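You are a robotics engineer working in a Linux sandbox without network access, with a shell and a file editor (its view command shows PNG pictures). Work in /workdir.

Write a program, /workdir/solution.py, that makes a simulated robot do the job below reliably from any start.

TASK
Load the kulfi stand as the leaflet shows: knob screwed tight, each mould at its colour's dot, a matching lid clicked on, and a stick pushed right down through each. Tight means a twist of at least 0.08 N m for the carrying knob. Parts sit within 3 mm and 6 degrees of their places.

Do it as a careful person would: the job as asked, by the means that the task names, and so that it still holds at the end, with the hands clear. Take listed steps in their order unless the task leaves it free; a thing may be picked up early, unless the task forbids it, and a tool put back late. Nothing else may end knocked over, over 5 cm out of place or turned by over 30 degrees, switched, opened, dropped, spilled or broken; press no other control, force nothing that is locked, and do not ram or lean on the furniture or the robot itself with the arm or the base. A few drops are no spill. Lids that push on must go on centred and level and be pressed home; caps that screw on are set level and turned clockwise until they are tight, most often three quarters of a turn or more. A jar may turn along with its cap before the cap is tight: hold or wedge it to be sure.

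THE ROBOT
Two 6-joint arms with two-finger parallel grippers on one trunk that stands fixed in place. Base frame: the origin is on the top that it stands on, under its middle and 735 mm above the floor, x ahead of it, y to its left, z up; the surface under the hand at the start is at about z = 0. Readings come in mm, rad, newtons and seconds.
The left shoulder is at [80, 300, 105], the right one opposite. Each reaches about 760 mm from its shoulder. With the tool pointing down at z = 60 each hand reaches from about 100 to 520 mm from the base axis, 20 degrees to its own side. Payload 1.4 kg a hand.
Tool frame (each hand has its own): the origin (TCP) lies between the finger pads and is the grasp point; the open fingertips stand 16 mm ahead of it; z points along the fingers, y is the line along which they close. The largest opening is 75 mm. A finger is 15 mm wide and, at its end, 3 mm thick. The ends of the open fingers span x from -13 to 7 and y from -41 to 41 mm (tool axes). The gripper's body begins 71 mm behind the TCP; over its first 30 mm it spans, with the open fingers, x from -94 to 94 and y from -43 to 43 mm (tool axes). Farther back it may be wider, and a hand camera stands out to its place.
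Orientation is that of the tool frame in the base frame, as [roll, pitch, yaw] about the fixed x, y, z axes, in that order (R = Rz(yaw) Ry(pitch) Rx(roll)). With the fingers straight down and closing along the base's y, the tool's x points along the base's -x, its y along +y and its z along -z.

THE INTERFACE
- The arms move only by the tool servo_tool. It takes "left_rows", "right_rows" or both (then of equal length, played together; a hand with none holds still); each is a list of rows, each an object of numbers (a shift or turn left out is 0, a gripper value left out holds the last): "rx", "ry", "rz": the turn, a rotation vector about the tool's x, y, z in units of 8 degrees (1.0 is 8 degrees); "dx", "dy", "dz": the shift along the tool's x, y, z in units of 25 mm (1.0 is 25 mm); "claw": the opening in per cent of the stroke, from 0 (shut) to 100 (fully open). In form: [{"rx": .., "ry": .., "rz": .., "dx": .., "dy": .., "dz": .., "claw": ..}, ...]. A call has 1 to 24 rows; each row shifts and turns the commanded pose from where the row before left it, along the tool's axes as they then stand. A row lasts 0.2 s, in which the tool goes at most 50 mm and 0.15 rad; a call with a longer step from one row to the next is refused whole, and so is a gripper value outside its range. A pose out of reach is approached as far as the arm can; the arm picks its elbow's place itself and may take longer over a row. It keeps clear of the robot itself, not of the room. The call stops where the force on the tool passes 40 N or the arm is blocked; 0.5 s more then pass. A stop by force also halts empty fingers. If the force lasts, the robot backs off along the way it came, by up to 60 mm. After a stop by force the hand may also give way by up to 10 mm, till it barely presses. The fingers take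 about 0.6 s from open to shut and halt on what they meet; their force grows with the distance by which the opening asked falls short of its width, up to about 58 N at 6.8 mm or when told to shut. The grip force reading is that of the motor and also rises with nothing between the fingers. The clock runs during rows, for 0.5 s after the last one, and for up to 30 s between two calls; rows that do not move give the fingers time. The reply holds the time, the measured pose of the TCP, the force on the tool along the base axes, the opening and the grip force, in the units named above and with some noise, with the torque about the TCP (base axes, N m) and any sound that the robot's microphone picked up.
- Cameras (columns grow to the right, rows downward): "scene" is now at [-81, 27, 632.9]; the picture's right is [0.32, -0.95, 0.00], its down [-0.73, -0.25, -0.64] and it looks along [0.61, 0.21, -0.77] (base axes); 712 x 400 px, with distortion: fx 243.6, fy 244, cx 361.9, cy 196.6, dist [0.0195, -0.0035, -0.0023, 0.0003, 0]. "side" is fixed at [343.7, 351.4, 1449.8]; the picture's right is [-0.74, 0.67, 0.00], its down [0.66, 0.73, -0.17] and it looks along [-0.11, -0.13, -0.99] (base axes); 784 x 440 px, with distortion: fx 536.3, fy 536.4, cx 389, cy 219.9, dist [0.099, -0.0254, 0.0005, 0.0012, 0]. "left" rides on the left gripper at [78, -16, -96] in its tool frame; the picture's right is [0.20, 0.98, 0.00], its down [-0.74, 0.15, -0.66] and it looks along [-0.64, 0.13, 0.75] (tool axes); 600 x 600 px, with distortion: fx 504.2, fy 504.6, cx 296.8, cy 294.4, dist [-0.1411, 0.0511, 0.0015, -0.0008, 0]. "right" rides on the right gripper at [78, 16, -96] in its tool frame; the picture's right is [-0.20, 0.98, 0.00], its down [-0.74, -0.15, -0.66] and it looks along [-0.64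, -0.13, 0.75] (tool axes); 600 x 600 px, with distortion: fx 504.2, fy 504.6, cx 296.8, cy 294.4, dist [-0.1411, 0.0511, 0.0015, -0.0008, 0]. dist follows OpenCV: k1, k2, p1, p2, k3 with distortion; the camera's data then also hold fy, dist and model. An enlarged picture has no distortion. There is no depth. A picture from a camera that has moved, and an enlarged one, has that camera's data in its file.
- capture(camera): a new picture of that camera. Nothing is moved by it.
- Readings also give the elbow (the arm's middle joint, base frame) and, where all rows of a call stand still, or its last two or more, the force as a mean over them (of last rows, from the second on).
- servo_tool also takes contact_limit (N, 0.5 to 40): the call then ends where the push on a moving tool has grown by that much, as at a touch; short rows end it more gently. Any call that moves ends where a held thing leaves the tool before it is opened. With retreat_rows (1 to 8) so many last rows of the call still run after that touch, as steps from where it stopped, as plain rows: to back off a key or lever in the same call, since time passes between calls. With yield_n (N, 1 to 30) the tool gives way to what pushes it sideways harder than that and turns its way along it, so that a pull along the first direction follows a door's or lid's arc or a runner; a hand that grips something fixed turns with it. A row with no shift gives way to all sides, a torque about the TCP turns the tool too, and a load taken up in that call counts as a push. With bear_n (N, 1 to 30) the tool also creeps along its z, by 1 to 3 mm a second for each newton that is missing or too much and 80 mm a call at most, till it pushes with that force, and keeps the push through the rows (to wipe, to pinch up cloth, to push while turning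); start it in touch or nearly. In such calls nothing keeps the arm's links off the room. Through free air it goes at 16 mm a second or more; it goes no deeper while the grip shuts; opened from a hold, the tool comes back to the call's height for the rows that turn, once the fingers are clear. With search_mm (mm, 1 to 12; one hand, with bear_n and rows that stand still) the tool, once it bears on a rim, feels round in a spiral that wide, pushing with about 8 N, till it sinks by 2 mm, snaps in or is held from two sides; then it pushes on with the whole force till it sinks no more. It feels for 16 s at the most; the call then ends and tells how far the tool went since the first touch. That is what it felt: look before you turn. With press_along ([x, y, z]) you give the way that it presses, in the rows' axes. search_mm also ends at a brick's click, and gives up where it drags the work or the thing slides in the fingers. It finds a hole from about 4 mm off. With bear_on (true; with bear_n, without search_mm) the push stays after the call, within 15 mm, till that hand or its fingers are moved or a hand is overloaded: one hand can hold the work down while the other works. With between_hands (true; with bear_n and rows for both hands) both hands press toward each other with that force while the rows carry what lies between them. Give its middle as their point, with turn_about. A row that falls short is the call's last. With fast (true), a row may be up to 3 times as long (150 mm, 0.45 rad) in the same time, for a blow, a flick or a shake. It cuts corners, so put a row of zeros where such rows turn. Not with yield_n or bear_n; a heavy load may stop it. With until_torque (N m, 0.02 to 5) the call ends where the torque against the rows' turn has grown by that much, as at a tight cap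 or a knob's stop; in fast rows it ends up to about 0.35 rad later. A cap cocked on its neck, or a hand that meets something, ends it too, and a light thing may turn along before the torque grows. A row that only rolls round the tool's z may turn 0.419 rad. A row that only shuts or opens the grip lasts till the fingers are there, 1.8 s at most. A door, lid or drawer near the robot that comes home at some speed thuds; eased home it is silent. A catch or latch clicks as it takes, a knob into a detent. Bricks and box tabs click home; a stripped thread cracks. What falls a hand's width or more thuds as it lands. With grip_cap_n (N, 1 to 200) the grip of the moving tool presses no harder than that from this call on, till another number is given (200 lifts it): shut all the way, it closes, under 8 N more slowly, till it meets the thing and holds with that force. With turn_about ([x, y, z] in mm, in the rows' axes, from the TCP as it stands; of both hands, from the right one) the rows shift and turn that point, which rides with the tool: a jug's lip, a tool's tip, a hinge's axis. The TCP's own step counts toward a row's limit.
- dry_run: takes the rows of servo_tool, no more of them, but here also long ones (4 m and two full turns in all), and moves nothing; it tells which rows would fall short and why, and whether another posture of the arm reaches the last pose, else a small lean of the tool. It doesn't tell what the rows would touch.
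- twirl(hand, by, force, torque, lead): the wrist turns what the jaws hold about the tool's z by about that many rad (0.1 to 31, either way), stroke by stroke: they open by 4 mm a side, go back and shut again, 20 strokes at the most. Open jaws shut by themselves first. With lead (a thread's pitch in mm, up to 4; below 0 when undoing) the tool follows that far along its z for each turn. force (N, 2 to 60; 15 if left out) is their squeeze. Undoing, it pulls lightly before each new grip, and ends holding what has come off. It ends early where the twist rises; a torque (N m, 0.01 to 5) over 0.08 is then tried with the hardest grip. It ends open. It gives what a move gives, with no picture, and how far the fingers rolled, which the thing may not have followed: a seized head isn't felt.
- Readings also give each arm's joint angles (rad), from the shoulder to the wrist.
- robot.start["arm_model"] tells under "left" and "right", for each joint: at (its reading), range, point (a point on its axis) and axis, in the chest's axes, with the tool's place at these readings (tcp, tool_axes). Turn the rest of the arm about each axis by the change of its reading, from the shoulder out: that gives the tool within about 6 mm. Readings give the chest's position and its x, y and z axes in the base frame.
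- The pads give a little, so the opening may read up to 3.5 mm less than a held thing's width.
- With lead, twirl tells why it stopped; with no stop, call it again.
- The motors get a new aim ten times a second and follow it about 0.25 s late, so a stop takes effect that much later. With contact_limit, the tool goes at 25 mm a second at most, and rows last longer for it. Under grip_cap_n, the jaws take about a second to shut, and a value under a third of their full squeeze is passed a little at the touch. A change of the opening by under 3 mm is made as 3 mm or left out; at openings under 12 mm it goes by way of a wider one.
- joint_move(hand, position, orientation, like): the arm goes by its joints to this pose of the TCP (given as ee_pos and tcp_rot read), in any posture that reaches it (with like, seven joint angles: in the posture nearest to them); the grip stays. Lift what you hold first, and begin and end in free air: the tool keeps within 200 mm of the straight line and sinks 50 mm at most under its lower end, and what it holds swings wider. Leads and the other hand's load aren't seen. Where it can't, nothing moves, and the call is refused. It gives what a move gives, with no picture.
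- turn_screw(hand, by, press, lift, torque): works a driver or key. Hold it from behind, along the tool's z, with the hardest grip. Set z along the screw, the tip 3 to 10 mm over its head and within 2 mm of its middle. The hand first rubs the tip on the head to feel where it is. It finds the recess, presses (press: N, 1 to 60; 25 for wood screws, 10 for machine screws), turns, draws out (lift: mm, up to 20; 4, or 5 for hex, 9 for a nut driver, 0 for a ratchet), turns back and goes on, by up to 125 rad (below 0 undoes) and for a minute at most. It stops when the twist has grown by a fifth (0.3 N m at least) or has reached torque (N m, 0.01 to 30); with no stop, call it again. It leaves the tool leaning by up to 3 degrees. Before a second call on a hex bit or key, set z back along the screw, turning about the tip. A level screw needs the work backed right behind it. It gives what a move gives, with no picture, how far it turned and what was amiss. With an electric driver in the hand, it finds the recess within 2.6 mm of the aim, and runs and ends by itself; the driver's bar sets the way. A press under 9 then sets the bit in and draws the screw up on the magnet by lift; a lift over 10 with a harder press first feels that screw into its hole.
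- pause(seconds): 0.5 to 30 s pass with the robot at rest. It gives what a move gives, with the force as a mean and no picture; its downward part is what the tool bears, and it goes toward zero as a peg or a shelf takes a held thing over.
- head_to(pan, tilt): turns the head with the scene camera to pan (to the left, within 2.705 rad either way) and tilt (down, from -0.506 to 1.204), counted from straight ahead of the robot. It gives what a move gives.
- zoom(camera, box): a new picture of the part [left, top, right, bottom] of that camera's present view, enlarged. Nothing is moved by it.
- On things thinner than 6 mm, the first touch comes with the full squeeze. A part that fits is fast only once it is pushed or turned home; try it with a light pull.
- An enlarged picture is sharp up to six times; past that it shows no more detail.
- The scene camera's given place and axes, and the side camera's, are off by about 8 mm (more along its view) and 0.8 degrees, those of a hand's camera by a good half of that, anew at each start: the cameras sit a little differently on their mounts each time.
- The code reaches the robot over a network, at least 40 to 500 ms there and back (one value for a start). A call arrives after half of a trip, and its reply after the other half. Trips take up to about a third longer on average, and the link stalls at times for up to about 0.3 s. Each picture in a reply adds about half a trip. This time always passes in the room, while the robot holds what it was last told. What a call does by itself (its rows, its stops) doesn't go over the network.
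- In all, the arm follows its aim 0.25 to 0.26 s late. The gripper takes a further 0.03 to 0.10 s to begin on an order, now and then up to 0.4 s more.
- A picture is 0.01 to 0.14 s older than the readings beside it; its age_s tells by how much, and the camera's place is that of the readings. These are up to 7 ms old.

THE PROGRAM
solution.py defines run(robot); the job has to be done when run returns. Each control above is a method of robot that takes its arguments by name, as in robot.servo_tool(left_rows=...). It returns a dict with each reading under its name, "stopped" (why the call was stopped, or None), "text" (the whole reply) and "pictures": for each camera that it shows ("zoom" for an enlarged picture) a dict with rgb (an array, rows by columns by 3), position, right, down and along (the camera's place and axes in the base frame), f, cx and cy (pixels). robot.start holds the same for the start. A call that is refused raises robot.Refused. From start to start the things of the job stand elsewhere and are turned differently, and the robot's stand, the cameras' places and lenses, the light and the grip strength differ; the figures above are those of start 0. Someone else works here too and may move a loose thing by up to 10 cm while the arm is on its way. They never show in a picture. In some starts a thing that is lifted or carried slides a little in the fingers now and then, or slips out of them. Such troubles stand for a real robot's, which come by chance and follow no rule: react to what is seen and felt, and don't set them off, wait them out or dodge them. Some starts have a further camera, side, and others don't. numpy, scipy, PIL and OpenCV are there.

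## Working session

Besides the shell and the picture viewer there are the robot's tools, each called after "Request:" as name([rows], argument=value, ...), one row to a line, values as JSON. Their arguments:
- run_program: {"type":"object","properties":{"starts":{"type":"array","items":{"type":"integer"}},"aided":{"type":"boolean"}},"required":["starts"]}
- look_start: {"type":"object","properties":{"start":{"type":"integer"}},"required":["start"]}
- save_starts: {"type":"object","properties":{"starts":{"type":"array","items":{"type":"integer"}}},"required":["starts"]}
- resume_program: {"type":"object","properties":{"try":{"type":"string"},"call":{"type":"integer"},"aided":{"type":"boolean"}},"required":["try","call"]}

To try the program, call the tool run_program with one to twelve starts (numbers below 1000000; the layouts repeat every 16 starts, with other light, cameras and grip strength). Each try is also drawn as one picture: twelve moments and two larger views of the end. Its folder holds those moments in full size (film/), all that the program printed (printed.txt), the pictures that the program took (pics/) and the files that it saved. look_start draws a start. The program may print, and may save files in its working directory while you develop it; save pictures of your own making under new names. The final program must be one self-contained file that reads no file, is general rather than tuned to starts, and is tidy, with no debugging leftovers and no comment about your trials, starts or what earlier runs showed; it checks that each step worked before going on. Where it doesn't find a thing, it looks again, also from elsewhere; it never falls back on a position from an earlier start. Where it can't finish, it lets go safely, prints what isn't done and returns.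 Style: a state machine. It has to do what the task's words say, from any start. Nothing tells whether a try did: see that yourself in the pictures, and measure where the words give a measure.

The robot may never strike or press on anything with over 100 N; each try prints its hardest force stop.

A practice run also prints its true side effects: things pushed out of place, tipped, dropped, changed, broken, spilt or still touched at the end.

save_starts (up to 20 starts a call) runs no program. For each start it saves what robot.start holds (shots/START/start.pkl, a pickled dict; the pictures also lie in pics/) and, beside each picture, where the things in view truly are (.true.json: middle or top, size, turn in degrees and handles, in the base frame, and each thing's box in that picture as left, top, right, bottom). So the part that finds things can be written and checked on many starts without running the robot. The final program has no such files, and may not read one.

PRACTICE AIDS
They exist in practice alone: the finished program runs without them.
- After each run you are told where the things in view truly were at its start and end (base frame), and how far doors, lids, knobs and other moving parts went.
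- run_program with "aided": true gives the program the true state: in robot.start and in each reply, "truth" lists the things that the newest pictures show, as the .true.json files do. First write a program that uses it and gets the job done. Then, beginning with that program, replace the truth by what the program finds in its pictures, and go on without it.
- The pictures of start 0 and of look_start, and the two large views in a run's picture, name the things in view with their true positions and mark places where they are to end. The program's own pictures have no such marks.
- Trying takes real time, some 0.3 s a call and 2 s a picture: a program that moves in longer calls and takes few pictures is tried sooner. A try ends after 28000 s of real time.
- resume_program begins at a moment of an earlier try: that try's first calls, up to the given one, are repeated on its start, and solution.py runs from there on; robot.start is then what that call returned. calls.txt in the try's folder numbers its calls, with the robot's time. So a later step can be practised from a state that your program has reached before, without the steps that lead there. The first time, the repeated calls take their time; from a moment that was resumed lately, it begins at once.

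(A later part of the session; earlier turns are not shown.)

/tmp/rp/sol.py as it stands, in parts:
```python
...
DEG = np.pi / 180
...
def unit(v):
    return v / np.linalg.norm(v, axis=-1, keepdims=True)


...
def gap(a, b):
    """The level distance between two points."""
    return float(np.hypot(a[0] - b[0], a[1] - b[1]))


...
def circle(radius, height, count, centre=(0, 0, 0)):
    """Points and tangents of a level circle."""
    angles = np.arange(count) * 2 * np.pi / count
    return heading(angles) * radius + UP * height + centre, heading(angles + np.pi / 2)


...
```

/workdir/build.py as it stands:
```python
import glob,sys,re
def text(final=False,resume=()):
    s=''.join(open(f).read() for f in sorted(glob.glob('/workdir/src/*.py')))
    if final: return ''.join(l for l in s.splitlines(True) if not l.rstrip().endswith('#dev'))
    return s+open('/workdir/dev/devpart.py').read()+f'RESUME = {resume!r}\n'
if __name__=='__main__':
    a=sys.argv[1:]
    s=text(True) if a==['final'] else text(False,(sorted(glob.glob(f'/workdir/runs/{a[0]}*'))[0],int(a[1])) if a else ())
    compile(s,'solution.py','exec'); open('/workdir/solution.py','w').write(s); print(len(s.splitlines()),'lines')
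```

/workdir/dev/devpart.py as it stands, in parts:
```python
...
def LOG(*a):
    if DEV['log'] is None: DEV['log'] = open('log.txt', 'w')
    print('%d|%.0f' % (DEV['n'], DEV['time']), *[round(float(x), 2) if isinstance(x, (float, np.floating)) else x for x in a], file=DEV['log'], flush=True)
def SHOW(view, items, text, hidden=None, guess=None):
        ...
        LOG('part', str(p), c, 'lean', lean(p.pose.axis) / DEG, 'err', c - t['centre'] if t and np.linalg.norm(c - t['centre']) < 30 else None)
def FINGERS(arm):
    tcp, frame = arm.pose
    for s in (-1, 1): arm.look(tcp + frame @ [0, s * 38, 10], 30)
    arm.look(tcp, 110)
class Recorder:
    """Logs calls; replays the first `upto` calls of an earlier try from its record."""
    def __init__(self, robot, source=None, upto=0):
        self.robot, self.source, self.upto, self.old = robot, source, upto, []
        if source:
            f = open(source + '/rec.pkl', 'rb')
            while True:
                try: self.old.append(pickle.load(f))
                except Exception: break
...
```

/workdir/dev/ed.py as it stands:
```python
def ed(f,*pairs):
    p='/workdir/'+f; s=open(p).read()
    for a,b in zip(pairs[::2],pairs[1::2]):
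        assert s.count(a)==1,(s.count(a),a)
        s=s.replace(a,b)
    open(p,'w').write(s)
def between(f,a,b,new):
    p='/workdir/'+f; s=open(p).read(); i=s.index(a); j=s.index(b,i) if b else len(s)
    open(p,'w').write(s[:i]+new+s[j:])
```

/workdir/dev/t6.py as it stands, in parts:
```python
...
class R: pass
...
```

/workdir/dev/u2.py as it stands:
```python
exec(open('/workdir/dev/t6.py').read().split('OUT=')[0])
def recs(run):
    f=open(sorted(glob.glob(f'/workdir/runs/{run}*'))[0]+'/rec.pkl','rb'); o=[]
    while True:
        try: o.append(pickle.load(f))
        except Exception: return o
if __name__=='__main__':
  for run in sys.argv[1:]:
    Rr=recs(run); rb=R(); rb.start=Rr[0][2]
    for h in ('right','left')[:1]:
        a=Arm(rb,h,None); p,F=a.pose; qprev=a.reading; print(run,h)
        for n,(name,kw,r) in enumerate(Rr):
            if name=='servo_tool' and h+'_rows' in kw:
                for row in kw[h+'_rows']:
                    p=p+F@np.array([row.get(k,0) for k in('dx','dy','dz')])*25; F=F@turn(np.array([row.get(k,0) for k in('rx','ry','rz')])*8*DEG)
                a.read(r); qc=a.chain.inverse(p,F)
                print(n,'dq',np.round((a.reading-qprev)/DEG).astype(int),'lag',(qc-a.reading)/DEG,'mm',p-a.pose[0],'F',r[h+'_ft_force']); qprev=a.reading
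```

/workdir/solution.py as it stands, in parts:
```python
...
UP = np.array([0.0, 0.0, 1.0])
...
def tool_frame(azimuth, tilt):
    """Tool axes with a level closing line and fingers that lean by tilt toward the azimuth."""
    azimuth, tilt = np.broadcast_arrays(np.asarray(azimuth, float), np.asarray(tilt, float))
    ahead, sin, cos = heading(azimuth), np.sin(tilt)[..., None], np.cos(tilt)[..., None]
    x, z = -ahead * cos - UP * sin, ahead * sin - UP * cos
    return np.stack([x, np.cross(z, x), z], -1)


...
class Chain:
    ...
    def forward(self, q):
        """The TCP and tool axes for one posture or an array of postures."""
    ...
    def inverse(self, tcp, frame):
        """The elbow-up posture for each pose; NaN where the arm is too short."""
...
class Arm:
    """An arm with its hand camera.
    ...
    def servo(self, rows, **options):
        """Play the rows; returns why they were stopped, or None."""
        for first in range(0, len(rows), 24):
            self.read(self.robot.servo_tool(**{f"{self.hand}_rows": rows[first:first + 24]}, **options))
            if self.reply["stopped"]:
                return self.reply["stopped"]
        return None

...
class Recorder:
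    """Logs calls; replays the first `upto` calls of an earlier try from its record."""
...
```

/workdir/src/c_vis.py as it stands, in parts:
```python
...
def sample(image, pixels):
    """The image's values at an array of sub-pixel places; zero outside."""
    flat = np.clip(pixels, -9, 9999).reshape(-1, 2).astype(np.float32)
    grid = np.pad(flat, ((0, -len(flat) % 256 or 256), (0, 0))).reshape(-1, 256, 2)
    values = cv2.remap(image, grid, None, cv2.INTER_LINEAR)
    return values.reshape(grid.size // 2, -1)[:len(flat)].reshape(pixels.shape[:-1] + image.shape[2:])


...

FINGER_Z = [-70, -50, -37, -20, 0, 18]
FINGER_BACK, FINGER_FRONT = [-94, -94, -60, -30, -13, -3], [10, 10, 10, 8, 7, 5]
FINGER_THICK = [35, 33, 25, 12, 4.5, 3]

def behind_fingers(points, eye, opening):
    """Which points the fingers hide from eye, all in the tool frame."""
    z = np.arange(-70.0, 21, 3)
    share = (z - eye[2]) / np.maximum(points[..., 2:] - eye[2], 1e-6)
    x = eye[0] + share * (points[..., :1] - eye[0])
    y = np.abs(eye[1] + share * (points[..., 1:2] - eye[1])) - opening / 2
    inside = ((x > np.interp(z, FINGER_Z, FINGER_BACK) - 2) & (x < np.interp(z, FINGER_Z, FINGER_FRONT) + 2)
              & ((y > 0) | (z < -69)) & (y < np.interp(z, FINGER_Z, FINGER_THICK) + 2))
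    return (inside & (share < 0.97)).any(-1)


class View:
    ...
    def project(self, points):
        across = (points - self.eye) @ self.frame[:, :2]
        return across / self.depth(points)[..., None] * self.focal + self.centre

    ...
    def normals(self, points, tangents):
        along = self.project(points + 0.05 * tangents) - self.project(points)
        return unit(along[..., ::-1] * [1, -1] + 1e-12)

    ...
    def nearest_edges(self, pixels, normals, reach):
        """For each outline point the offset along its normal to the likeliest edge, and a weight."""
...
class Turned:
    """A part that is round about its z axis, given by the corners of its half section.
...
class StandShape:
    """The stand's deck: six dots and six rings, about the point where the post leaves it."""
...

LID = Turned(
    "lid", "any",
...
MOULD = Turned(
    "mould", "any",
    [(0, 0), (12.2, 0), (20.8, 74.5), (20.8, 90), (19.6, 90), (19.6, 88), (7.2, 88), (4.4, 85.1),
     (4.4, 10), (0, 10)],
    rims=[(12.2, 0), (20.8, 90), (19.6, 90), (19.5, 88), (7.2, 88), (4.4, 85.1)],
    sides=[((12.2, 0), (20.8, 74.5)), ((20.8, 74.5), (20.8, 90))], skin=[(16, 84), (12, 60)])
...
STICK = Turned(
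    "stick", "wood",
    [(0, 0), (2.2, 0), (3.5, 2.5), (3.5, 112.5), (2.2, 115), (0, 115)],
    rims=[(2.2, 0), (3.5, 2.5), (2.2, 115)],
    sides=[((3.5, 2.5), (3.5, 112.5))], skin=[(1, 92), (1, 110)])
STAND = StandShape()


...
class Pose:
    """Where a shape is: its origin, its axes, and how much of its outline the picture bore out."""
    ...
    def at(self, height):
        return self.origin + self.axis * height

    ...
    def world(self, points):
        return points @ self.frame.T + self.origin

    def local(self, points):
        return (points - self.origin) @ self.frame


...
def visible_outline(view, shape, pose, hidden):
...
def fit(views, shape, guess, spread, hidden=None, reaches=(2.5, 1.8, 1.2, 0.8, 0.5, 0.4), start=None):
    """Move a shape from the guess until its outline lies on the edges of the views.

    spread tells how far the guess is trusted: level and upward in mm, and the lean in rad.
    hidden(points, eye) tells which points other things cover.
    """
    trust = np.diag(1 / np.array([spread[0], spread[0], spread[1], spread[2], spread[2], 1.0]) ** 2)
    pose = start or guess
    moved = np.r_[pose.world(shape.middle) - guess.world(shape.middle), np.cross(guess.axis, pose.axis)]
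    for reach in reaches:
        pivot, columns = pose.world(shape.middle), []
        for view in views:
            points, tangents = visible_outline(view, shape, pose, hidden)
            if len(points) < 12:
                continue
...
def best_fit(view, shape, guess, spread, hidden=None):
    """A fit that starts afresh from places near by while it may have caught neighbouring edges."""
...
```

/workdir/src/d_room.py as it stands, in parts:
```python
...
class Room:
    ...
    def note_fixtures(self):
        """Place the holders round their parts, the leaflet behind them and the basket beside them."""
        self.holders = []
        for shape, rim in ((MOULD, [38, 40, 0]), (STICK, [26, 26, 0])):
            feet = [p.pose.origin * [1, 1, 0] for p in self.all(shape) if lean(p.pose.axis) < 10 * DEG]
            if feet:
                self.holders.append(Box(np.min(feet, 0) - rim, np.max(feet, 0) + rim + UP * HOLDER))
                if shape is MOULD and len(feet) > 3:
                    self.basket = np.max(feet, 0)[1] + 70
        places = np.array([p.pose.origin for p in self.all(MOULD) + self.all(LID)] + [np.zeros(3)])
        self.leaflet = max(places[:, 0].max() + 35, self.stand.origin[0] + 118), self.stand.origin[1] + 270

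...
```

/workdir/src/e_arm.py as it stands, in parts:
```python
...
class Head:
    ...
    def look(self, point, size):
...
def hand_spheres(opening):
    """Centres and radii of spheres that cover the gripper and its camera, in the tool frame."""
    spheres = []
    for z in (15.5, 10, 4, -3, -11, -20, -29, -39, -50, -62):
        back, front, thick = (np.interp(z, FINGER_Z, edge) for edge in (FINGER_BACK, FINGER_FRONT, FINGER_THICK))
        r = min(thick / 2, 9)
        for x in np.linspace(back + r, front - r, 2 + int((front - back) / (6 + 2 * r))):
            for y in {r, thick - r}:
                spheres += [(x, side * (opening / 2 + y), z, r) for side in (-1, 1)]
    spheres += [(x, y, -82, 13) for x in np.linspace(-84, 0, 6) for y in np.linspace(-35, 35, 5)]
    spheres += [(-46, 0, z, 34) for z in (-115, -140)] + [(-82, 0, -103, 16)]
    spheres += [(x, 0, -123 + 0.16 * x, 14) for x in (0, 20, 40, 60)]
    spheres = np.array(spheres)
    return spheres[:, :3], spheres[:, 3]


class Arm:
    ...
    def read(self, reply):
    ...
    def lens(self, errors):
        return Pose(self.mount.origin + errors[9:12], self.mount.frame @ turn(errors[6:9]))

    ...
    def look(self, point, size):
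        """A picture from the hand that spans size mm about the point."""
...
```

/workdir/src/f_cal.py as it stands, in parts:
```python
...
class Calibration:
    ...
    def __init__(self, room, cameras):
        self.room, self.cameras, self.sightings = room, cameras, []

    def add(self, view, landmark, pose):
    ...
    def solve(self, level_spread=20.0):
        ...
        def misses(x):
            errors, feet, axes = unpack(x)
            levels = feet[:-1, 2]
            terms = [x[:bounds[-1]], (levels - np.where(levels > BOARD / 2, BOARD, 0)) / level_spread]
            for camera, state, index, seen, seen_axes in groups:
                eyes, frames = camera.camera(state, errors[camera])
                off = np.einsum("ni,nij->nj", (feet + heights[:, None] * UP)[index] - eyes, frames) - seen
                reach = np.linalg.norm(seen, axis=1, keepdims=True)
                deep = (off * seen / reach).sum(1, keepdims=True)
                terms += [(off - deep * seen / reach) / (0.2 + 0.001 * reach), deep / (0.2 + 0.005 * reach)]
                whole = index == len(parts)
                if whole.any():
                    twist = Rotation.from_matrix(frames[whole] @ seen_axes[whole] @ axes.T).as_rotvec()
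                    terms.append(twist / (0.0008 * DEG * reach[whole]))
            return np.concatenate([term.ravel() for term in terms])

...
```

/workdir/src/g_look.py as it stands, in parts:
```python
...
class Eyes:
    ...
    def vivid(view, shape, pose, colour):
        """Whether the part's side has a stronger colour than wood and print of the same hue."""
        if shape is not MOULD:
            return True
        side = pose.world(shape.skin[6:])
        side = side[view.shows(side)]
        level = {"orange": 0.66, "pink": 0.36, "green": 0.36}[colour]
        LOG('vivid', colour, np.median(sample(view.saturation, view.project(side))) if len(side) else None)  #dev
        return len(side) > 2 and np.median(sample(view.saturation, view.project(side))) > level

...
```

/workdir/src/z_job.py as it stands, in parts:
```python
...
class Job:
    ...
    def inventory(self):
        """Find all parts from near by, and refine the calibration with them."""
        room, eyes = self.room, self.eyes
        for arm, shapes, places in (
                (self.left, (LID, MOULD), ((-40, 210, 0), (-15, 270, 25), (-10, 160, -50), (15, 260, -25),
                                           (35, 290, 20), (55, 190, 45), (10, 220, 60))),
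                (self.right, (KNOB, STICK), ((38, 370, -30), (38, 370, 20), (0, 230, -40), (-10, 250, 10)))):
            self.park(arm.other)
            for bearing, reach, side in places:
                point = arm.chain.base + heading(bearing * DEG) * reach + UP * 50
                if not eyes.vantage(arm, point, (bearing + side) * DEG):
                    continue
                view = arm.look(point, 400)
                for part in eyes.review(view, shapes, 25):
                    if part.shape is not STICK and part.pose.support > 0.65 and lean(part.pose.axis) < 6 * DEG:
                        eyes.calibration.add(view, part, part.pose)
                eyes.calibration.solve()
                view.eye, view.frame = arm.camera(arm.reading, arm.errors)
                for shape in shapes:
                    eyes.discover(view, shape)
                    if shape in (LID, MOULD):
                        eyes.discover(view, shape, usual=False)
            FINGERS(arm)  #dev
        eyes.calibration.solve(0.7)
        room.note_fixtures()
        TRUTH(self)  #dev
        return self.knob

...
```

View /tmp/a.png

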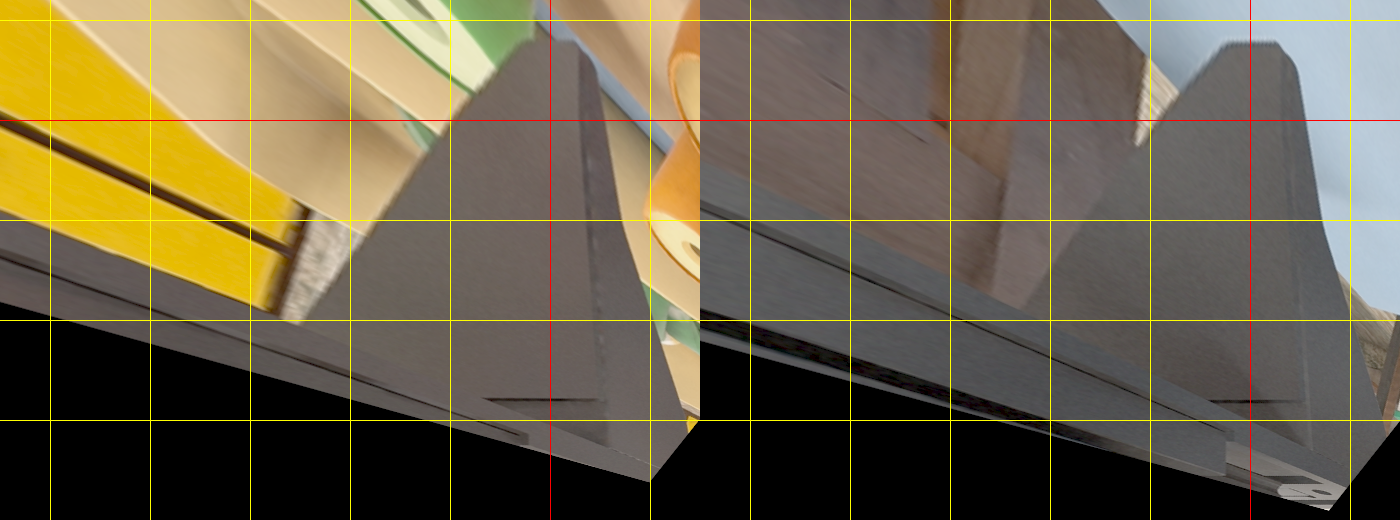

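```bash
cd /workdir && python3 - <<'E'
import sys; sys.path.insert(0,'/workdir/dev')
from ed import *
ed('src/c_vis.py','''FINGER_Z = [-70, -50, -37, -20, 0, 18]
FINGER_BACK, FINGER_FRONT = [-94, -94, -60, -30, -13, -3], [10, 10, 10, 8, 7, 5]
FINGER_THICK = [35, 33, 25, 12, 4.5, 3]''','''FINGER_Z = [-70, -50, -37, -20, 0, 16]
FINGER_BACK, FINGER_FRONT = [-94, -64, -49, -35, -18.5, -5], [12, 11, 10, 8, 6.5, 6]
FINGER_THICK = [35, 33, 23, 10, 5, 3]''','np.arange(-70.0, 21, 3)','np.arange(-70.0, 18, 3)',
'''LID = Turned(''','''class FingerShape:
    """The silhouettes of the wide open fingertips, in the tool frame."""

    name = "fingers"
    middle = np.zeros(3)
    spins = (0.0,)
    LINES = [((-4, 0, 16), (4.8, 0, 16)), ((-6.2, 0, 14.8), (-22, 0, -4.2)), ((6, 3, 13.5), (6, 6.6, -9)),
             ((6, 1.1, 15.7), (6, 2.3, 15.7))]

    def __init__(self):
        lines = [np.linspace(a, b, 14) + [0, 37.45, 0] for a, b in self.LINES]
        lines += [line * [1, -1, 1] for line in lines]
        self.points = np.vstack(lines)
        self.tangents = np.vstack([unit(np.gradient(line, axis=0)) for line in lines])

    def outline(self, eye):
        return self.points, self.tangents


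LID = Turned(''','STAND = StandShape()','STAND = StandShape()\nFINGERS = FingerShape()',
'''spread[2], spread[2], 1.0]) ** 2)''','''spread[2], spread[2], spin]) ** 2)''',
'''    trust = np.diag''','''    spin = spread[2] if shape is FINGERS else 1.0
    trust = np.diag''')
ed('src/e_arm.py','for z in (15.5, 10, 4,','for z in (14.5, 10, 4,')
ed('src/f_cal.py','''        self.room, self.cameras, self.sightings = room, cameras, []
''','''        self.room, self.cameras = room, cameras
        self.sightings, self.tips = [], []

    def add_fingers(self, arm):
        """Note where the hand camera sees its own open fingertips."""
        tool = Pose(*arm.pose)
        view = arm.look(tool.at(8), 100)
        view.hides = None
        pose = best_fit(view, FINGERS, tool, (4, 4, 0.1 * DEG))
        SHOW(view, [(FINGERS, pose)], f'fingers {tool.local(pose.origin)}', None, tool)  #dev
        if pose.support > 0.75:
            self.tips.append((arm, (pose.origin - view.eye) @ view.frame))
''','''            return np.concatenate([term.ravel()''','''            terms += [(arm.lens(errors[arm]).local(np.zeros(3)) - seen) / [0.2, 0.3, 0.7] for arm, seen in self.tips]
            return np.concatenate([term.ravel()''')
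ed('src/z_job.py','''            FINGERS(arm)  #dev
''','','''                view = arm.look(point, 400)
''','''                eyes.calibration.add_fingers(arm)
                view = arm.look(point, 400)
''')
between('dev/devpart.py','def FINGERS','class Recorder','')
ed('src/g_look.py','''        """Whether the part's side has a stronger colour than wood and print of the same hue."""
        if shape is not MOULD:
            return True
''','''        """Whether the part has a stronger colour than furniture and print of the same hue."""
        if shape is STICK:
            end = visible_outline(view, STICK, pose, lambda points, eye: pose.local(points)[:, 2] < 112.6)
            pixels = view.project(end[0])
            edges = view.nearest_edges(pixels, view.normals(*end), np.full(len(pixels), 1.0))[1] if len(pixels) else [0]
            LOG('vivid stick', np.mean(edges), sample(view.value, view.project(pose.world(shape.skin))).mean())  #dev
            return np.mean(edges) > 0.6 and sample(view.value, view.project(pose.world(shape.skin))).mean() > 0.42
        if shape is not MOULD:
            return True
''')
ed('src/d_room.py','''            if feet:
''','''            feet = [foot for foot in feet if gap(foot, np.median(feet, 0)) < 130]
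            if feet:
''')
ed('src/z_job.py','(0, 230, -40), (-10, 250, 10)','(0, 170, -40), (-10, 250, 10), (-20, 180, 30)')
E
python3 build.py
```

```text
1597 lines
```

Request:
run_program(starts=[2], aided=true)

```text
start 2: the program ran to its end; ended at 94 s after 73 calls; force stops 0; side effects: none; picture: runs/011_start2/film.png
truly, at the start (base frame, mm): pista kulfi mould middle [262.0, 442.0, 57.0], turned -90.0 degrees; bamboo stick middle [208.0, -335.0, 70.0], turned -90.0 degrees; mango kulfi mould middle [188.0, 361.0, 57.0], turned -90.0 degrees; bamboo stick middle [278.0, -335.0, 70.0], turned -90.0 degrees; rose kulfi mould middle [337.0, 442.0, 57.0], turned -90.0 degrees; bamboo stick middle [348.0, -335.0, 70.0], turned -90.0 degrees; pista kulfi mould middle [338.0, 362.0, 57.0], turned -90.0 degrees; bamboo stick middle [228.0, -385.0, 70.0], turned -90.0 degrees; mango kulfi mould middle [187.0, 441.0, 57.0], turned -90.0 degrees; bamboo stick middle [298.0, -385.0, 70.0], turned -90.0 degrees; rose kulfi mould middle [263.0, 362.0, 57.0], turned -90.0 degrees; bamboo stick middle [368.0, -385.0, 70.0], turned -90.0 degrees; carrying knob middle [373.0, -70.0, 29.0], turned -90.0 degrees; mould lid middle [264.0, 187.0, 21.0], turned -90.0 degrees; mould lid middle [342.0, 272.0, 21.0], turned -90.0 degrees; mould lid middle [184.0, 271.0, 21.0], turned -90.0 degrees
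truly, at the end (base frame, mm): pista kulfi mould middle [262.0, 442.0, 57.0], turned -90.0 degrees; mango kulfi mould middle [188.0, 361.0, 57.0], turned -90.0 degrees; rose kulfi mould middle [337.0, 442.0, 57.0], turned -90.0 degrees; pista kulfi mould middle [338.0, 362.0, 57.0], turned -90.0 degrees; bamboo stick middle [228.0, -385.0, 70.0], turned -90.0 degrees; mango kulfi mould middle [187.0, 441.0, 57.0], turned -90.0 degrees; bamboo stick middle [298.0, -385.0, 70.0], turned -90.0 degrees; rose kulfi mould middle [263.0, 362.0, 57.0], turned -90.0 degrees; bamboo stick middle [368.0, -385.0, 70.0], turned -90.0 degrees; carrying knob middle [373.0, -70.0, 29.0], turned -90.0 degrees; mould lid middle [264.0, 187.0, 21.0], turned -90.0 degrees; mould lid middle [342.0, 272.0, 21.0], turned -90.0 degrees; mould lid middle [184.0, 271.0, 21.0], turned -90.0 degrees; mould lid middle [343.0, 187.0, 21.0], turned -90.0 degrees; mould lid middle [180.0, 176.0, 21.0], turned 141.0 degrees; mould lid middle [265.0, 260.0, 21.0], turned 38.0 degrees
 "solution.py", line 1524, in run
    Job(robot).run()
    ~~~~~~~~~~~~~~^^
  File "solution.py", line 1377, in run
    state = state()
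  File "solution.py", line 1483, in knob
    self.fetch(knob)
    ~~~~~~~~~~^^^^^^
  File "solution.py", line 1473, in fetch
    self.hands.take(self.right, part)
    ~~~~~~~~~~~~~~~^^^^^^^^^^^^^^^^^^
  File "solution.py", line 1308, in take
    raise Trouble(f"the hand was stopped short of the {part}")
<run_path>.Trouble: the hand was stopped short of the knob
```

```bash
cd /workdir && grep -E "fingers|vivid stick|discover stick" runs/011_start2/log.txt | cut -c1-150 | head -40; sed -n '/STATE knob/,$p' runs/011_start2/log.txt | cut -c1-260 | head -22;  grep -E "calib" runs/011_start2/log.txt | tail -1; grep "part stick" runs/011_start2/log.txt
```

```text
33|43 see fingers [-2.65 -0.36 -2.47] sup 0.92 [180.98 188.2  177.15] lean 164.07 d [ 1.21 -1.47  3.11]
36|50 see fingers [-0.04 -0.17  0.44] sup 0.83 [270.99 219.03 174.88] lean 165.55 d [ 0.18 -0.14 -0.42]
39|55 see fingers [-0.23 -0.29 -0.16] sup 0.92 [263.74 370.33 176.74] lean 164.86 d [ 0.13 -0.32  0.22]
42|62 see fingers [ 0.7  -0.11 -0.17] sup 0.87 [267.51 426.44 172.52] lean 165.45 d [-0.33 -0.65 -0.01]
45|65 see fingers [1.2  0.25 0.04] sup 0.88 [169.18 398.52 176.28] lean 159.28 d [-0.34 -1.08 -0.46]
48|67 see fingers [ 0.95 -0.07  0.84] sup 0.83 [246.9  300.46 171.62] lean 164.84 d [-0.34 -0.62 -1.06]
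52|73 see fingers [-0.05  0.09 -1.59] sup 0.91 [307.58 -76.38 177.59] lean 164.72 d [-0.38  0.03  1.55]
53|73 vivid stick 0.41 0.15
53|73 see discover stick wood 0.53 False sup 0.65 [502.56 -18.82  13.2 ] lean 0.42 d [5.47 1.28 1.2 ]
53|73 see discover stick wood 0.42 False sup 0.46 [ 482.1  -259.82   12.  ] lean 0.08 d [-0.35  0.25  0.  ]
53|73 vivid stick 0.5 0.1
53|73 see discover stick wood 0.40 False sup 0.72 [475.95 -24.44  12.27] lean 0.39 d [1.05 0.94 0.27]
53|73 see discover stick wood 0.37 False sup 0.62 [484.48 -81.95  11.19] lean 0.41 d [-3.35  0.29 -0.82]
53|73 see discover stick wood 0.32 False sup 0.4 [ 460.22 -244.34   12.01] lean 0.89 d [-0.29 -0.08 -0.  ]
55|77 see fingers [0.84 0.33 0.03] sup 0.95 [ 326.14 -106.44  173.77] lean 165.55 d [-0.71 -0.51 -0.24]
56|77 see discover stick wood 0.35 False sup 0.37 [496.14  86.69  12.01] lean 0.47 d [ 0.79 -0.5   0.01]
56|77 see discover stick wood 0.32 False sup 0.61 [ 495.14 -125.05   12.61] lean 1.25 d [5.13 1.2  0.59]
56|77 see discover stick wood 0.30 False sup 0.31 [480.42  70.76  12.  ] lean 0.4 d [ 0.71  0.48 -0.  ]
58|80 see fingers [ 0.33 -0.14 -0.01] sup 0.95 [ 189.94 -286.81  174.12] lean 164.89 d [-0.34 -0.08 -0.08]
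59|80 vivid stick 0.93 0.43
59|80 see discover stick wood 0.52 True sup 0.99 [ 303.89 -383.     11.89] lean 0.27 d [ 1.43 -0.23 -0.11]
59|80 vivid stick 0.97 0.55
59|80 see discover stick wood 0.51 True sup 0.98 [ 282.76 -332.84   12.02] lean 0.28 d [ 0.34 -0.07  0.02]
59|80 see discover stick None 0.51 False sup 0.69 [ 253.63 -402.69   12.  ] lean 0.1 d [-3.79  2.37  0.  ]
59|80 vivid stick 0.75 0.38
59|80 see discover stick wood 0.50 False sup 0.92 [ 375.17 -382.31   11.56] lean 0.4 d [-2.51  0.55 -0.44]
59|80 vivid stick 1.0 0.42
59|80 see discover stick wood 0.48 False sup 0.98 [ 356.78 -332.72   10.66] lean 0.68 d [-8.81  2.63 -1.34]
59|80 vivid stick 0.0 0.6
59|80 see discover stick wood 0.46 False sup 1.0 [ 237.49 -387.94   12.  ] lean 0.3 d [ 0.22 -0.24 -0.  ]
59|80 vivid stick 0.08 0.27
59|80 see discover stick wood 0.43 False sup 0.73 [ 395.67 -391.61   12.04] lean 0.38 d [-1.71  1.25  0.04]
59|80 vivid stick 0.48 0.3
59|80 see discover stick wood 0.43 False sup 0.66 [ 346.22 -409.46   12.31] lean 0.51 d [ 1.62 -1.63  0.3 ]
61|82 see fingers [-0.06  0.26  0.23] sup 0.96 [ 258.22 -341.8   173.02] lean 165.36 d [ 0.12  0.26 -0.2 ]
62|82 vivid stick 1.0 0.54
62|82 see discover stick wood 0.56 True sup 0.97 [ 353.27 -331.09   12.03] lean 0.4 d [ 0.68 -0.7   0.02]
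62|82 vivid stick 1.0 0.55
62|82 see discover stick wood 0.55 True sup 0.96 [ 374.48 -380.96   12.03] lean 0.29 d [ 1.95 -0.66  0.03]
62|82 see discover stick wood 0.46 False sup 0.48 [ 496.77 -382.34   12.14] lean 0.63 d [-0.79 -0.47  0.13]
65|84 STATE knob
65|84 plan_grip knob cost 46.34 tilt 0.0
66|89    servo r 15  [369.2, -70.3, 77.5] F [-9.3, -8.6, -3.2] T [0.05, 0.01, 0.11] o 46.1 0.1  
67|89 see knob True sup 0.92 [372.83 -62.73  13.4 ] lean 0.29 d [-1.9   0.89  1.02]
68|90    servo r 3  [376.6, -68.1, 63.5] F [-3.4, -1.8, -1.0] T [0.03, 0.04, 0.02] o 46.1 0.1  
69|91    servo r 1  [374.6, -69.1, 59.7] F [0.5, 2.0, 0.0] T [0.03, 0.04, -0.01] o 46.1 0.0  
70|92    servo r 1  [374.0, -68.4, 60.0] F [9.3, 5.7, 1.2] T [0.0, 0.09, 0.05] o 46.1 0.1  
71|92    servo r 1  [374.4, -70.1, 60.9] F [1.0, 0.1, -1.6] T [0.01, 0.04, -0.01] o 46.1 0.0  
72|94    servo r 8 {'contact_limit': 14} [373.6, -71.1, 53.6] F [-2.1, 0.0, -0.5] T [0.04, -0.01, 0.0] o 46.1 0.1 stopped in row 5 (right hand): the force on the tool changed by as much as was asked; the commanded pose now lies on the row's line, as far along 
73|94 see knob True sup 0.92 [373.74 -64.66  13.58] lean 0.47 d [ 0.96 -1.93  0.18]
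73|94 take off [-1.14 -1.35 22.  ]
73|94 Traceback (most recent call last):
  File "solution.py", line 1594, in run
    try: _run(Recorder(robot, *RESUME))
         ~~~~^^^^^^^^^^^^^^^^^^^^^^^^^^
  File "solution.py", line 1524, in run
    Job(robot).run()
    ~~~~~~~~~~~~~~^^
  File "solution.py", line 1377, in run
    state = state()
  File "solution.py", line 1483, in knob
    self.fetch(knob)
65|84 calib n 32 rms 0.69 stand [ 285.3 -185.9   64. ] [-0.9  0.4 -0.3  0.2  4.5 -1.5  0.3 -0.1  0.3  1.8  1.8  3.8 -4.3 -0.1  0.7] [ 0.5 -0.2 -0.4 -0.4  0.9  0.2 -0.1 -0.1 -0.   0.3  0.6 -1.1 -0.3  0.2 -0.4]  levels [12.4 12.2 11.7 11.2 11.  12.2 12.1 10.9 12.7 12.2 12.4]
65|84 part stick [ 303.46 -381.36   69.35] lean 0.48 err [ 5.46  3.64 -0.65]
65|84 part stick [ 281.5  -331.69   69.6 ] lean 0.43 err [ 3.5   3.31 -0.4 ]
65|84 part stick [ 351.3  -330.46   69.35] lean 0.58 err [ 3.3   4.54 -0.65]
65|84 part stick [ 372.39 -380.12   69.39] lean 0.52 err [ 4.39  4.88 -0.61]
65|84 part stick [ 212.1  -332.75   69.72] lean 0.34 err [ 4.1   2.25 -0.28]
65|84 part stick [ 233.62 -382.69   69.49] lean 0.58 err [ 5.62  2.31 -0.51]
```

```bash
cd /workdir && python3 - <<'E'
exec(open('/workdir/dev/u2.py').read().split("if __name__")[0])
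Rr=recs('011'); print([l for l in Rr[72][2]['text'].split('\n') if 'stopped' in l], Rr[72][1]['right_rows'][:3])
E
sed -i 's/^    for h in .*$/    for h in ("right",):/' dev/u2.py; python3 dev/u2.py 011 | tail -9 | cut -c1-200
```

```text
["stopped in row 5 (right hand): the force on the tool changed by as much as was asked; the commanded pose now lies on the row's line, as far along as the tool got"] [{'dx': -0.0018842080973434467, 'dy': 0.002847794361156392, 'dz': 0.08575945357204492, 'rx': -0.00029942522493061816, 'ry': -0.0021688650595824786, 'rz': -0.0005226265659344302}, {'dx': -0.0026776376349349497, 'dy': 0.0056922390310385216, 'dz': 0.171536946209807, 'rx': -0.0005993307722911233, 'ry': -0.0043387307982297426, 'rz': -0.0010456575300918601}, {'dx': -0.0025189098172293508, 'dy': 0.005677555651548636, 'dz': 0.1715403368507239, 'rx': -0.0005994462766093036, 'ry': -0.004339411476159992, 'rz': -0.0010458434406933248}]
57 dq [-32 -43  34   8  -8 -35] lag [-1.02 -0.49  0.18  0.24  0.06  0.81] mm [-2.08 -2.84  0.05] F [2.6, 2.9, 4.4]
60 dq [-16  15  -8  -7   5  25] lag [-0.15  0.31 -0.69  0.13  0.44  0.54] mm [ 2.14 -0.1   2.12] F [-2.7, 2.0, -2.6]
63 dq [-15 -11   5   8   7  25] lag [-1.25 -0.23  0.27  0.45  0.64  1.39] mm [-3.04 -0.76 -0.78] F [2.5, 2.1, 2.7]
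66 dq [ 64  66 -47  -6  -8 -36] lag [-0.05  0.55 -0.66 -0.08 -0.24  0.02] mm [ 2.87  0.82 -1.24] F [-9.3, -8.6, -3.2]
68 dq [ 0  2  0 -2  0  0] lag [-0.02  0.22  0.12 -0.27 -0.24 -0.01] mm [ 0.86 -0.41 -2.1 ] F [-3.4, -1.8, -1.0]
69 dq [ 0  0  1 -1  0  0] lag [-0.05 -0.06 -0.02  0.09 -0.2  -0.03] mm [ 0.36 -0.87  0.55] F [0.5, 2.0, 0.0]
70 dq [0 0 0 0 0 0] lag [-0.2  -0.33 -0.12  0.39 -0.17  0.06] mm [ 0.46 -2.01  2.91] F [9.3, 5.7, 1.2]
71 dq [0 0 0 0 0 0] lag [-0.12 -0.59 -0.07  0.35 -0.13  0.05] mm [ 0.15 -1.46  4.36] F [1.0, 0.1, -1.6]
72 dq [ 0  0  2 -1  0  0] lag [-0.   -0.26  4.48 -5.   -0.1   0.1 ] mm [  0.57  -0.05 -18.38] F [-2.1, 0.0, -0.5]
```

```bash
cd /workdir && cat > dev/exp1.py <<'E'
def run(robot):
    robot=Recorder(robot); a=Arm(robot,'right',None); c=a.stated; qc=[a.reading.copy()]; out=[]
    def go(qs,tag):
        line=np.vstack([qc[0],qs]); tcp,frame=c.forward(line)
        sh=np.einsum("ni,nij->nj",np.diff(tcp,axis=0),frame[:-1])/25; tu=Rotation.from_matrix(frame[:-1].transpose(0,2,1)@frame[1:]).as_rotvec()/(8*DEG)
        a.servo([dict(zip(("dx","dy","dz","rx","ry","rz"),map(float,r))) for r in np.hstack([sh,tu])]); qc[0]=line[-1]
        out.append((tag,qc[0].copy(),a.reading.copy(),a.reply['right_ft_force']))
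    tcp,fr=a.pose
    q1=c.inverse(tcp+UP*35,fr); go(np.linspace(qc[0],q1,4)[1:],'up')
    q0=c.inverse(np.array([260,-200,200.]),tool_frame(0.4,20*DEG)); go(np.linspace(qc[0],q0,12)[1:],'go')
    for k in [1]*8+[-1]*16+[1]*8: go([qc[0]+k*0.15*DEG],'ramp')
    a.read(robot.pause(seconds=3)); out.append(('pause',qc[0].copy(),a.reading.copy(),a.reply['right_ft_force']))
    rng=np.random.default_rng(1)
    for i in range(4):
        go([q0+rng.normal(0,1.5*DEG,6)],'kick'); go([q0],'back')
        amp=np.linspace(1,0,12,endpoint=False)*DEG*(0.8 if i<2 else 1.3); s=np.repeat(amp*(-1)**np.arange(12),2); s[-1]=0
        go(q0+s[:,None]*[1,1,-1,1,1,1],'dither')
    for i in range(4):
        go([q0+rng.normal(0,1.5*DEG,6)],'kick'); t,f=c.forward(q0)
        go(c.inverse(t+UP*np.array([8,15,15,12,9,6,4,2,1,0])[:,None],np.tile(f,(10,1,1))),'descend')
    pickle.dump(out,open('exp.pkl','wb'))
E
python3 - <<'E'
import build
open('/workdir/solution.py','w').write(build.text()+open('/workdir/dev/exp1.py').read())
E
```

```text
(no output)
```

Request:
run_program(starts=[2,9], aided=true)

```text
start 2: the program ran to its end; ended at 73 s after 55 calls; force stops 0; side effects: none; picture: runs/012_start2/film.png
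truly, at the start (base frame, mm): pista kulfi mould middle [262.0, 442.0, 57.0], turned -90.0 degrees; bamboo stick middle [208.0, -335.0, 70.0], turned -90.0 degrees; mango kulfi mould middle [188.0, 361.0, 57.0], turned -90.0 degrees; bamboo stick middle [278.0, -335.0, 70.0], turned -90.0 degrees; rose kulfi mould middle [337.0, 442.0, 57.0], turned -90.0 degrees; bamboo stick middle [348.0, -335.0, 70.0], turned -90.0 degrees; pista kulfi mould middle [338.0, 362.0, 57.0], turned -90.0 degrees; bamboo stick middle [228.0, -385.0, 70.0], turned -90.0 degrees; mango kulfi mould middle [187.0, 441.0, 57.0], turned -90.0 degrees; bamboo stick middle [298.0, -385.0, 70.0], turned -90.0 degrees; rose kulfi mould middle [263.0, 362.0, 57.0], turned -90.0 degrees; bamboo stick middle [368.0, -385.0, 70.0], turned -90.0 degrees; carrying knob middle [373.0, -70.0, 29.0], turned -90.0 degrees; mould lid middle [264.0, 187.0, 21.0], turned -90.0 degrees; mould lid middle [342.0, 272.0, 21.0], turned -90.0 degrees; mould lid middle [184.0, 271.0, 21.0], turned -90.0 degrees
truly, at the end (base frame, mm): pista kulfi mould middle [262.0, 442.0, 57.0], turned -90.0 degrees; bamboo stick middle [208.0, -335.0, 70.0], turned -90.0 degrees; mango kulfi mould middle [188.0, 361.0, 57.0], turned -90.0 degrees; bamboo stick middle [278.0, -335.0, 70.0], turned -90.0 degrees; rose kulfi mould middle [337.0, 442.0, 57.0], turned -90.0 degrees; bamboo stick middle [348.0, -335.0, 70.0], turned -90.0 degrees; pista kulfi mould middle [338.0, 362.0, 57.0], turned -90.0 degrees; bamboo stick middle [228.0, -385.0, 70.0], turned -90.0 degrees; mango kulfi mould middle [187.0, 441.0, 57.0], turned -90.0 degrees; bamboo stick middle [298.0, -385.0, 70.0], turned -90.0 degrees; rose kulfi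 mould middle [263.0, 362.0, 57.0], turned -90.0 degrees; bamboo stick middle [368.0, -385.0, 70.0], turned -90.0 degrees; carrying knob middle [373.0, -70.0, 29.0], turned -90.0 degrees; mould lid middle [264.0, 187.0, 21.0], turned -90.0 degrees; mould lid middle [342.0, 272.0, 21.0], turned -90.0 degrees; mould lid middle [184.0, 271.0, 21.0], turned -90.0 degrees

start 9: the program ran to its end; ended at 85 s after 55 calls; force stops 0; side effects: none; picture: runs/012_start9/film.png
truly, at the start (base frame, mm): pista kulfi mould middle [288.0, 455.0, 57.0], turned -90.0 degrees; bamboo stick middle [208.0, -335.0, 70.0], turned -90.0 degrees; mango kulfi mould middle [213.0, 375.0, 57.0], turned -90.0 degrees; bamboo stick middle [278.0, -335.0, 70.0], turned -90.0 degrees; rose kulfi mould middle [363.0, 455.0, 57.0], turned -90.0 degrees; bamboo stick middle [348.0, -335.0, 70.0], turned -90.0 degrees; pista kulfi mould middle [363.0, 375.0, 57.0], turned -90.0 degrees; bamboo stick middle [228.0, -385.0, 70.0], turned -90.0 degrees; mango kulfi mould middle [127.0, 433.0, 16.0], turned 115.0 degrees; bamboo stick middle [298.0, -385.0, 70.0], turned -90.0 degrees; rose kulfi mould middle [288.0, 375.0, 57.0], turned -90.0 degrees; bamboo stick middle [368.0, -385.0, 70.0], turned -90.0 degrees; carrying knob middle [373.0, -70.0, 29.0], turned -90.0 degrees; mould lid middle [288.0, 200.0, 21.0], turned -90.0 degrees; mould lid middle [363.0, 307.0, 21.0], turned 80.0 degrees; mould lid middle [209.0, 285.0, 21.0], turned -90.0 degrees
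truly, at the end (base frame, mm): pista kulfi mould middle [288.0, 455.0, 57.0], turned -90.0 degrees; bamboo stick middle [208.0, -335.0, 70.0], turned -90.0 degrees; mango kulfi mould middle [213.0, 375.0, 57.0], turned -90.0 degrees; bamboo stick middle [278.0, -335.0, 70.0], turned -90.0 degrees; rose kulfi mould middle [363.0, 455.0, 57.0], turned -90.0 degrees; bamboo stick middle [348.0, -335.0, 70.0], turned -90.0 degrees; pista kulfi mould middle [363.0, 375.0, 57.0], turned -90.0 degrees; bamboo stick middle [228.0, -385.0, 70.0], turned -90.0 degrees; mango kulfi mould middle [127.0, 433.0, 16.0], turned 115.0 degrees; bamboo stick middle [298.0, -385.0, 70.0], turned -90.0 degrees; rose kulfi mould middle [288.0, 375.0, 57.0], turned -90.0 degrees; bamboo stick middle [368.0, -385.0, 70.0], turned -90.0 degrees; carrying knob middle [373.0, -70.0, 29.0], turned -90.0 degrees; mould lid middle [288.0, 200.0, 21.0], turned -90.0 degrees; mould lid middle [363.0, 307.0, 21.0], turned 80.0 degrees; mould lid middle [209.0, 285.0, 21.0], turned -90.0 degrees
```

```bash
cd /workdir && cat > dev/u5.py <<'E'
exec(open('/workdir/dev/u2.py').read().split("if __name__")[0])
import matplotlib; matplotlib.use('Agg'); import matplotlib.pyplot as plt
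rb=R(); rb.start=recs('012_start2')[0][2]; c=Arm(rb,'right',None).stated
fig,ax=plt.subplots(2,6,figsize=(18,6))
for k,s in enumerate((2,9)):
    o=pickle.load(open(f'/workdir/runs/012_start{s}/exp.pkl','rb'))
    r=[x for x in o if x[0] in('go','ramp','pause')]; qc=np.array([x[1] for x in r]); qm=np.array([x[2] for x in r])
    for j in range(6): ax[k,j].plot((qc[:,j]-qc[0,j])/DEG,(qm[:,j]-qc[0,j])/DEG,'.-'); ax[k,j].plot([-1.2,1.2],[-1.2,1.2],'k:'); ax[k,j].grid()
    for t,a,b,F in o:
        if t in('back','dither','descend'): print(s,t,(a-b)/DEG,c.forward(a)[0]-c.forward(b)[0],F)
plt.tight_layout(); plt.savefig('/tmp/a.png',dpi=85)
E
python3 dev/u5.py
```

```text
Traceback (most recent call last):
  File "/workdir/dev/u5.py", line 2, in <module>
    import matplotlib; matplotlib.use('Agg'); import matplotlib.pyplot as plt
    ^^^^^^^^^^^^^^^^^
ModuleNotFoundError: No module named 'matplotlib'
```

View /tmp/a.png

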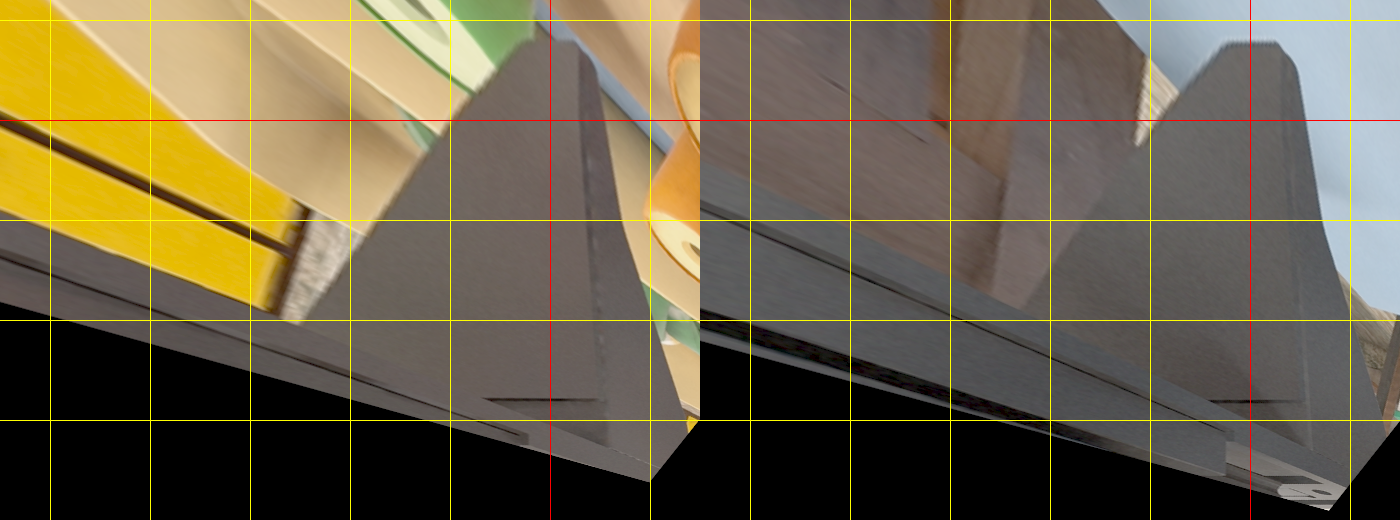

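```bash
cd /workdir && cat > dev/u5.py <<'E'
exec(open('/workdir/dev/u2.py').read().split("if __name__")[0])
rb=R(); rb.start=recs('012_start2')[0][2]; c=Arm(rb,'right',None).stated
im=np.full((560,1680,3),255,np.uint8)
for k,s in enumerate((2,9)):
    o=pickle.load(open(f'/workdir/runs/012_start{s}/exp.pkl','rb'))
    r=[x for x in o if x[0] in('go','ramp','pause')]; qc=np.array([x[1] for x in r]); qm=np.array([x[2] for x in r])
    for j in range(6):
        P=np.column_stack([(qc[:,j]-qc[0,j])/DEG*95+140+280*j,-(qm[:,j]-qc[0,j])/DEG*95+140+280*k]).astype(np.int32)
        cv2.line(im,(280*j+26,280*k+254),(280*j+254,280*k+26),(180,180,180)); cv2.polylines(im,[P],False,(200,0,0))
        for i,p in enumerate(P): cv2.circle(im,tuple(map(int,p)),2,(0,0,255) if i<9 else (0,150,0) if i<25 else (0,0,0),-1)
    for t,a,b,F in o:
        if t in('back','dither','descend'): print(s,t,(a-b)/DEG,c.forward(a)[0]-c.forward(b)[0],F)
cv2.imwrite('/tmp/a.png',im)
E
python3 dev/u5.py
```

```text
2 back [ 0.09 -0.6  -0.    0.08  0.05 -0.32] [-1.5  0.1  2.1] [-0.6, 0.7, -1.1]
2 dither [ 0.11 -0.18  0.16 -0.04  0.09 -0.3 ] [-0.9  0.6 -0.1] [0.2, -0.3, -0.2]
2 back [ 0.34 -0.41 -0.06 -0.21 -0.17 -0.28] [-0.1  1.1  1.9] [1.8, 1.0, 0.6]
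2 dither [ 0.32 -0.07 -0.03 -0.01 -0.16 -0.16] [-0.4  0.8  0.4] [-0.8, 0.5, -0.9]
2 back [ 0.38  0.02 -0.02 -0.11 -0.16 -0.18] [-0.   1.3  0.1] [1.7, -1.5, 4.2]
2 dither [ 0.03 -0.23  0.13 -0.02  0.04 -0.11] [-0.7  0.   0.2] [-3.6, -2.3, -5.4]
2 back [ 0.19  0.13  0.09  0.31 -0.14 -0.55] [-1.5  0.1 -1.1] [-0.3, -0.3, -0.8]
2 dither [-0.03 -0.27  0.14  0.12  0.05  0.05] [-1.2 -0.6  0.2] [-1.0, -0.1, -0.4]
2 descend [ 0.02 -0.52  0.48 -0.36  0.03 -0.09] [-0.7 -0.1 -0.2] [1.9, 1.3, 1.6]
2 descend [ 0.21 -0.36  0.48 -0.33 -0.28 -0.17] [-0.5 -0.1 -0.8] [0.8, -0.1, 1.6]
2 descend [ 0.04 -0.7   0.7  -0.44  0.5   0.1 ] [-1.8  0.8 -0.6] [1.1, 1.4, 1.7]
2 descend [-0.04 -0.7   0.85 -0.44  0.09  0.07] [-1.5 -0.7 -1.3] [0.9, 0.5, 2.0]
9 back [-0.18  0.66 -3.57  3.02 -0.07  0.02] [-0.9 -1.5 13. ] [2.2, 3.7, 3.2]
9 dither [ 0.13  0.68 -3.32  2.76 -0.06 -0.1 ] [-1.1 -0.1 11.9] [0.3, 1.3, 0.2]
9 back [-0.01  0.33 -3.42  2.5   0.14 -0.22] [-0.4  0.4 13.8] [0.8, 0.1, -0.7]
9 dither [ 0.04  0.85 -3.38  2.75  0.08  0.09] [-0.7  0.  11.6] [-0.2, -0.1, 0.4]
9 back [ 0.37  0.79 -2.99  2.32 -0.05 -0.06] [-0.6  1.2 10.2] [2.6, 2.4, 4.6]
9 dither [-0.07  0.65 -3.18  2.64  0.05 -0.13] [-0.9 -0.5 11.4] [-3.5, -2.6, -4.4]
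9 back [ 0.3   0.84 -3.26  2.95 -0.19 -0.38] [-2.   0.  10.9] [0.1, -0.2, 1.0]
9 dither [ 0.13  0.71 -3.34  2.74 -0.01  0.01] [-1.   0.  11.9] [-0.4, 0.0, 0.2]
9 descend [-0.02  0.51 -2.88  2.24  0.16  0.2 ] [-0.5  0.  10.7] [0.8, -0.1, 1.1]
9 descend [ 0.06  0.52 -3.03  2.41 -0.26 -0.14] [-0.4 -0.7 11.3] [1.7, 0.6, 1.7]
9 descend [ 0.26  0.42 -2.9   2.23  0.28 -0.22] [-1.3  1.6 11.1] [1.2, 1.5, 2.3]
9 descend [ 0.04  0.3  -2.78  2.17  0.34  0.1 ] [-1.1  0.6 11. ] [1.2, 0.9, 2.1]
```

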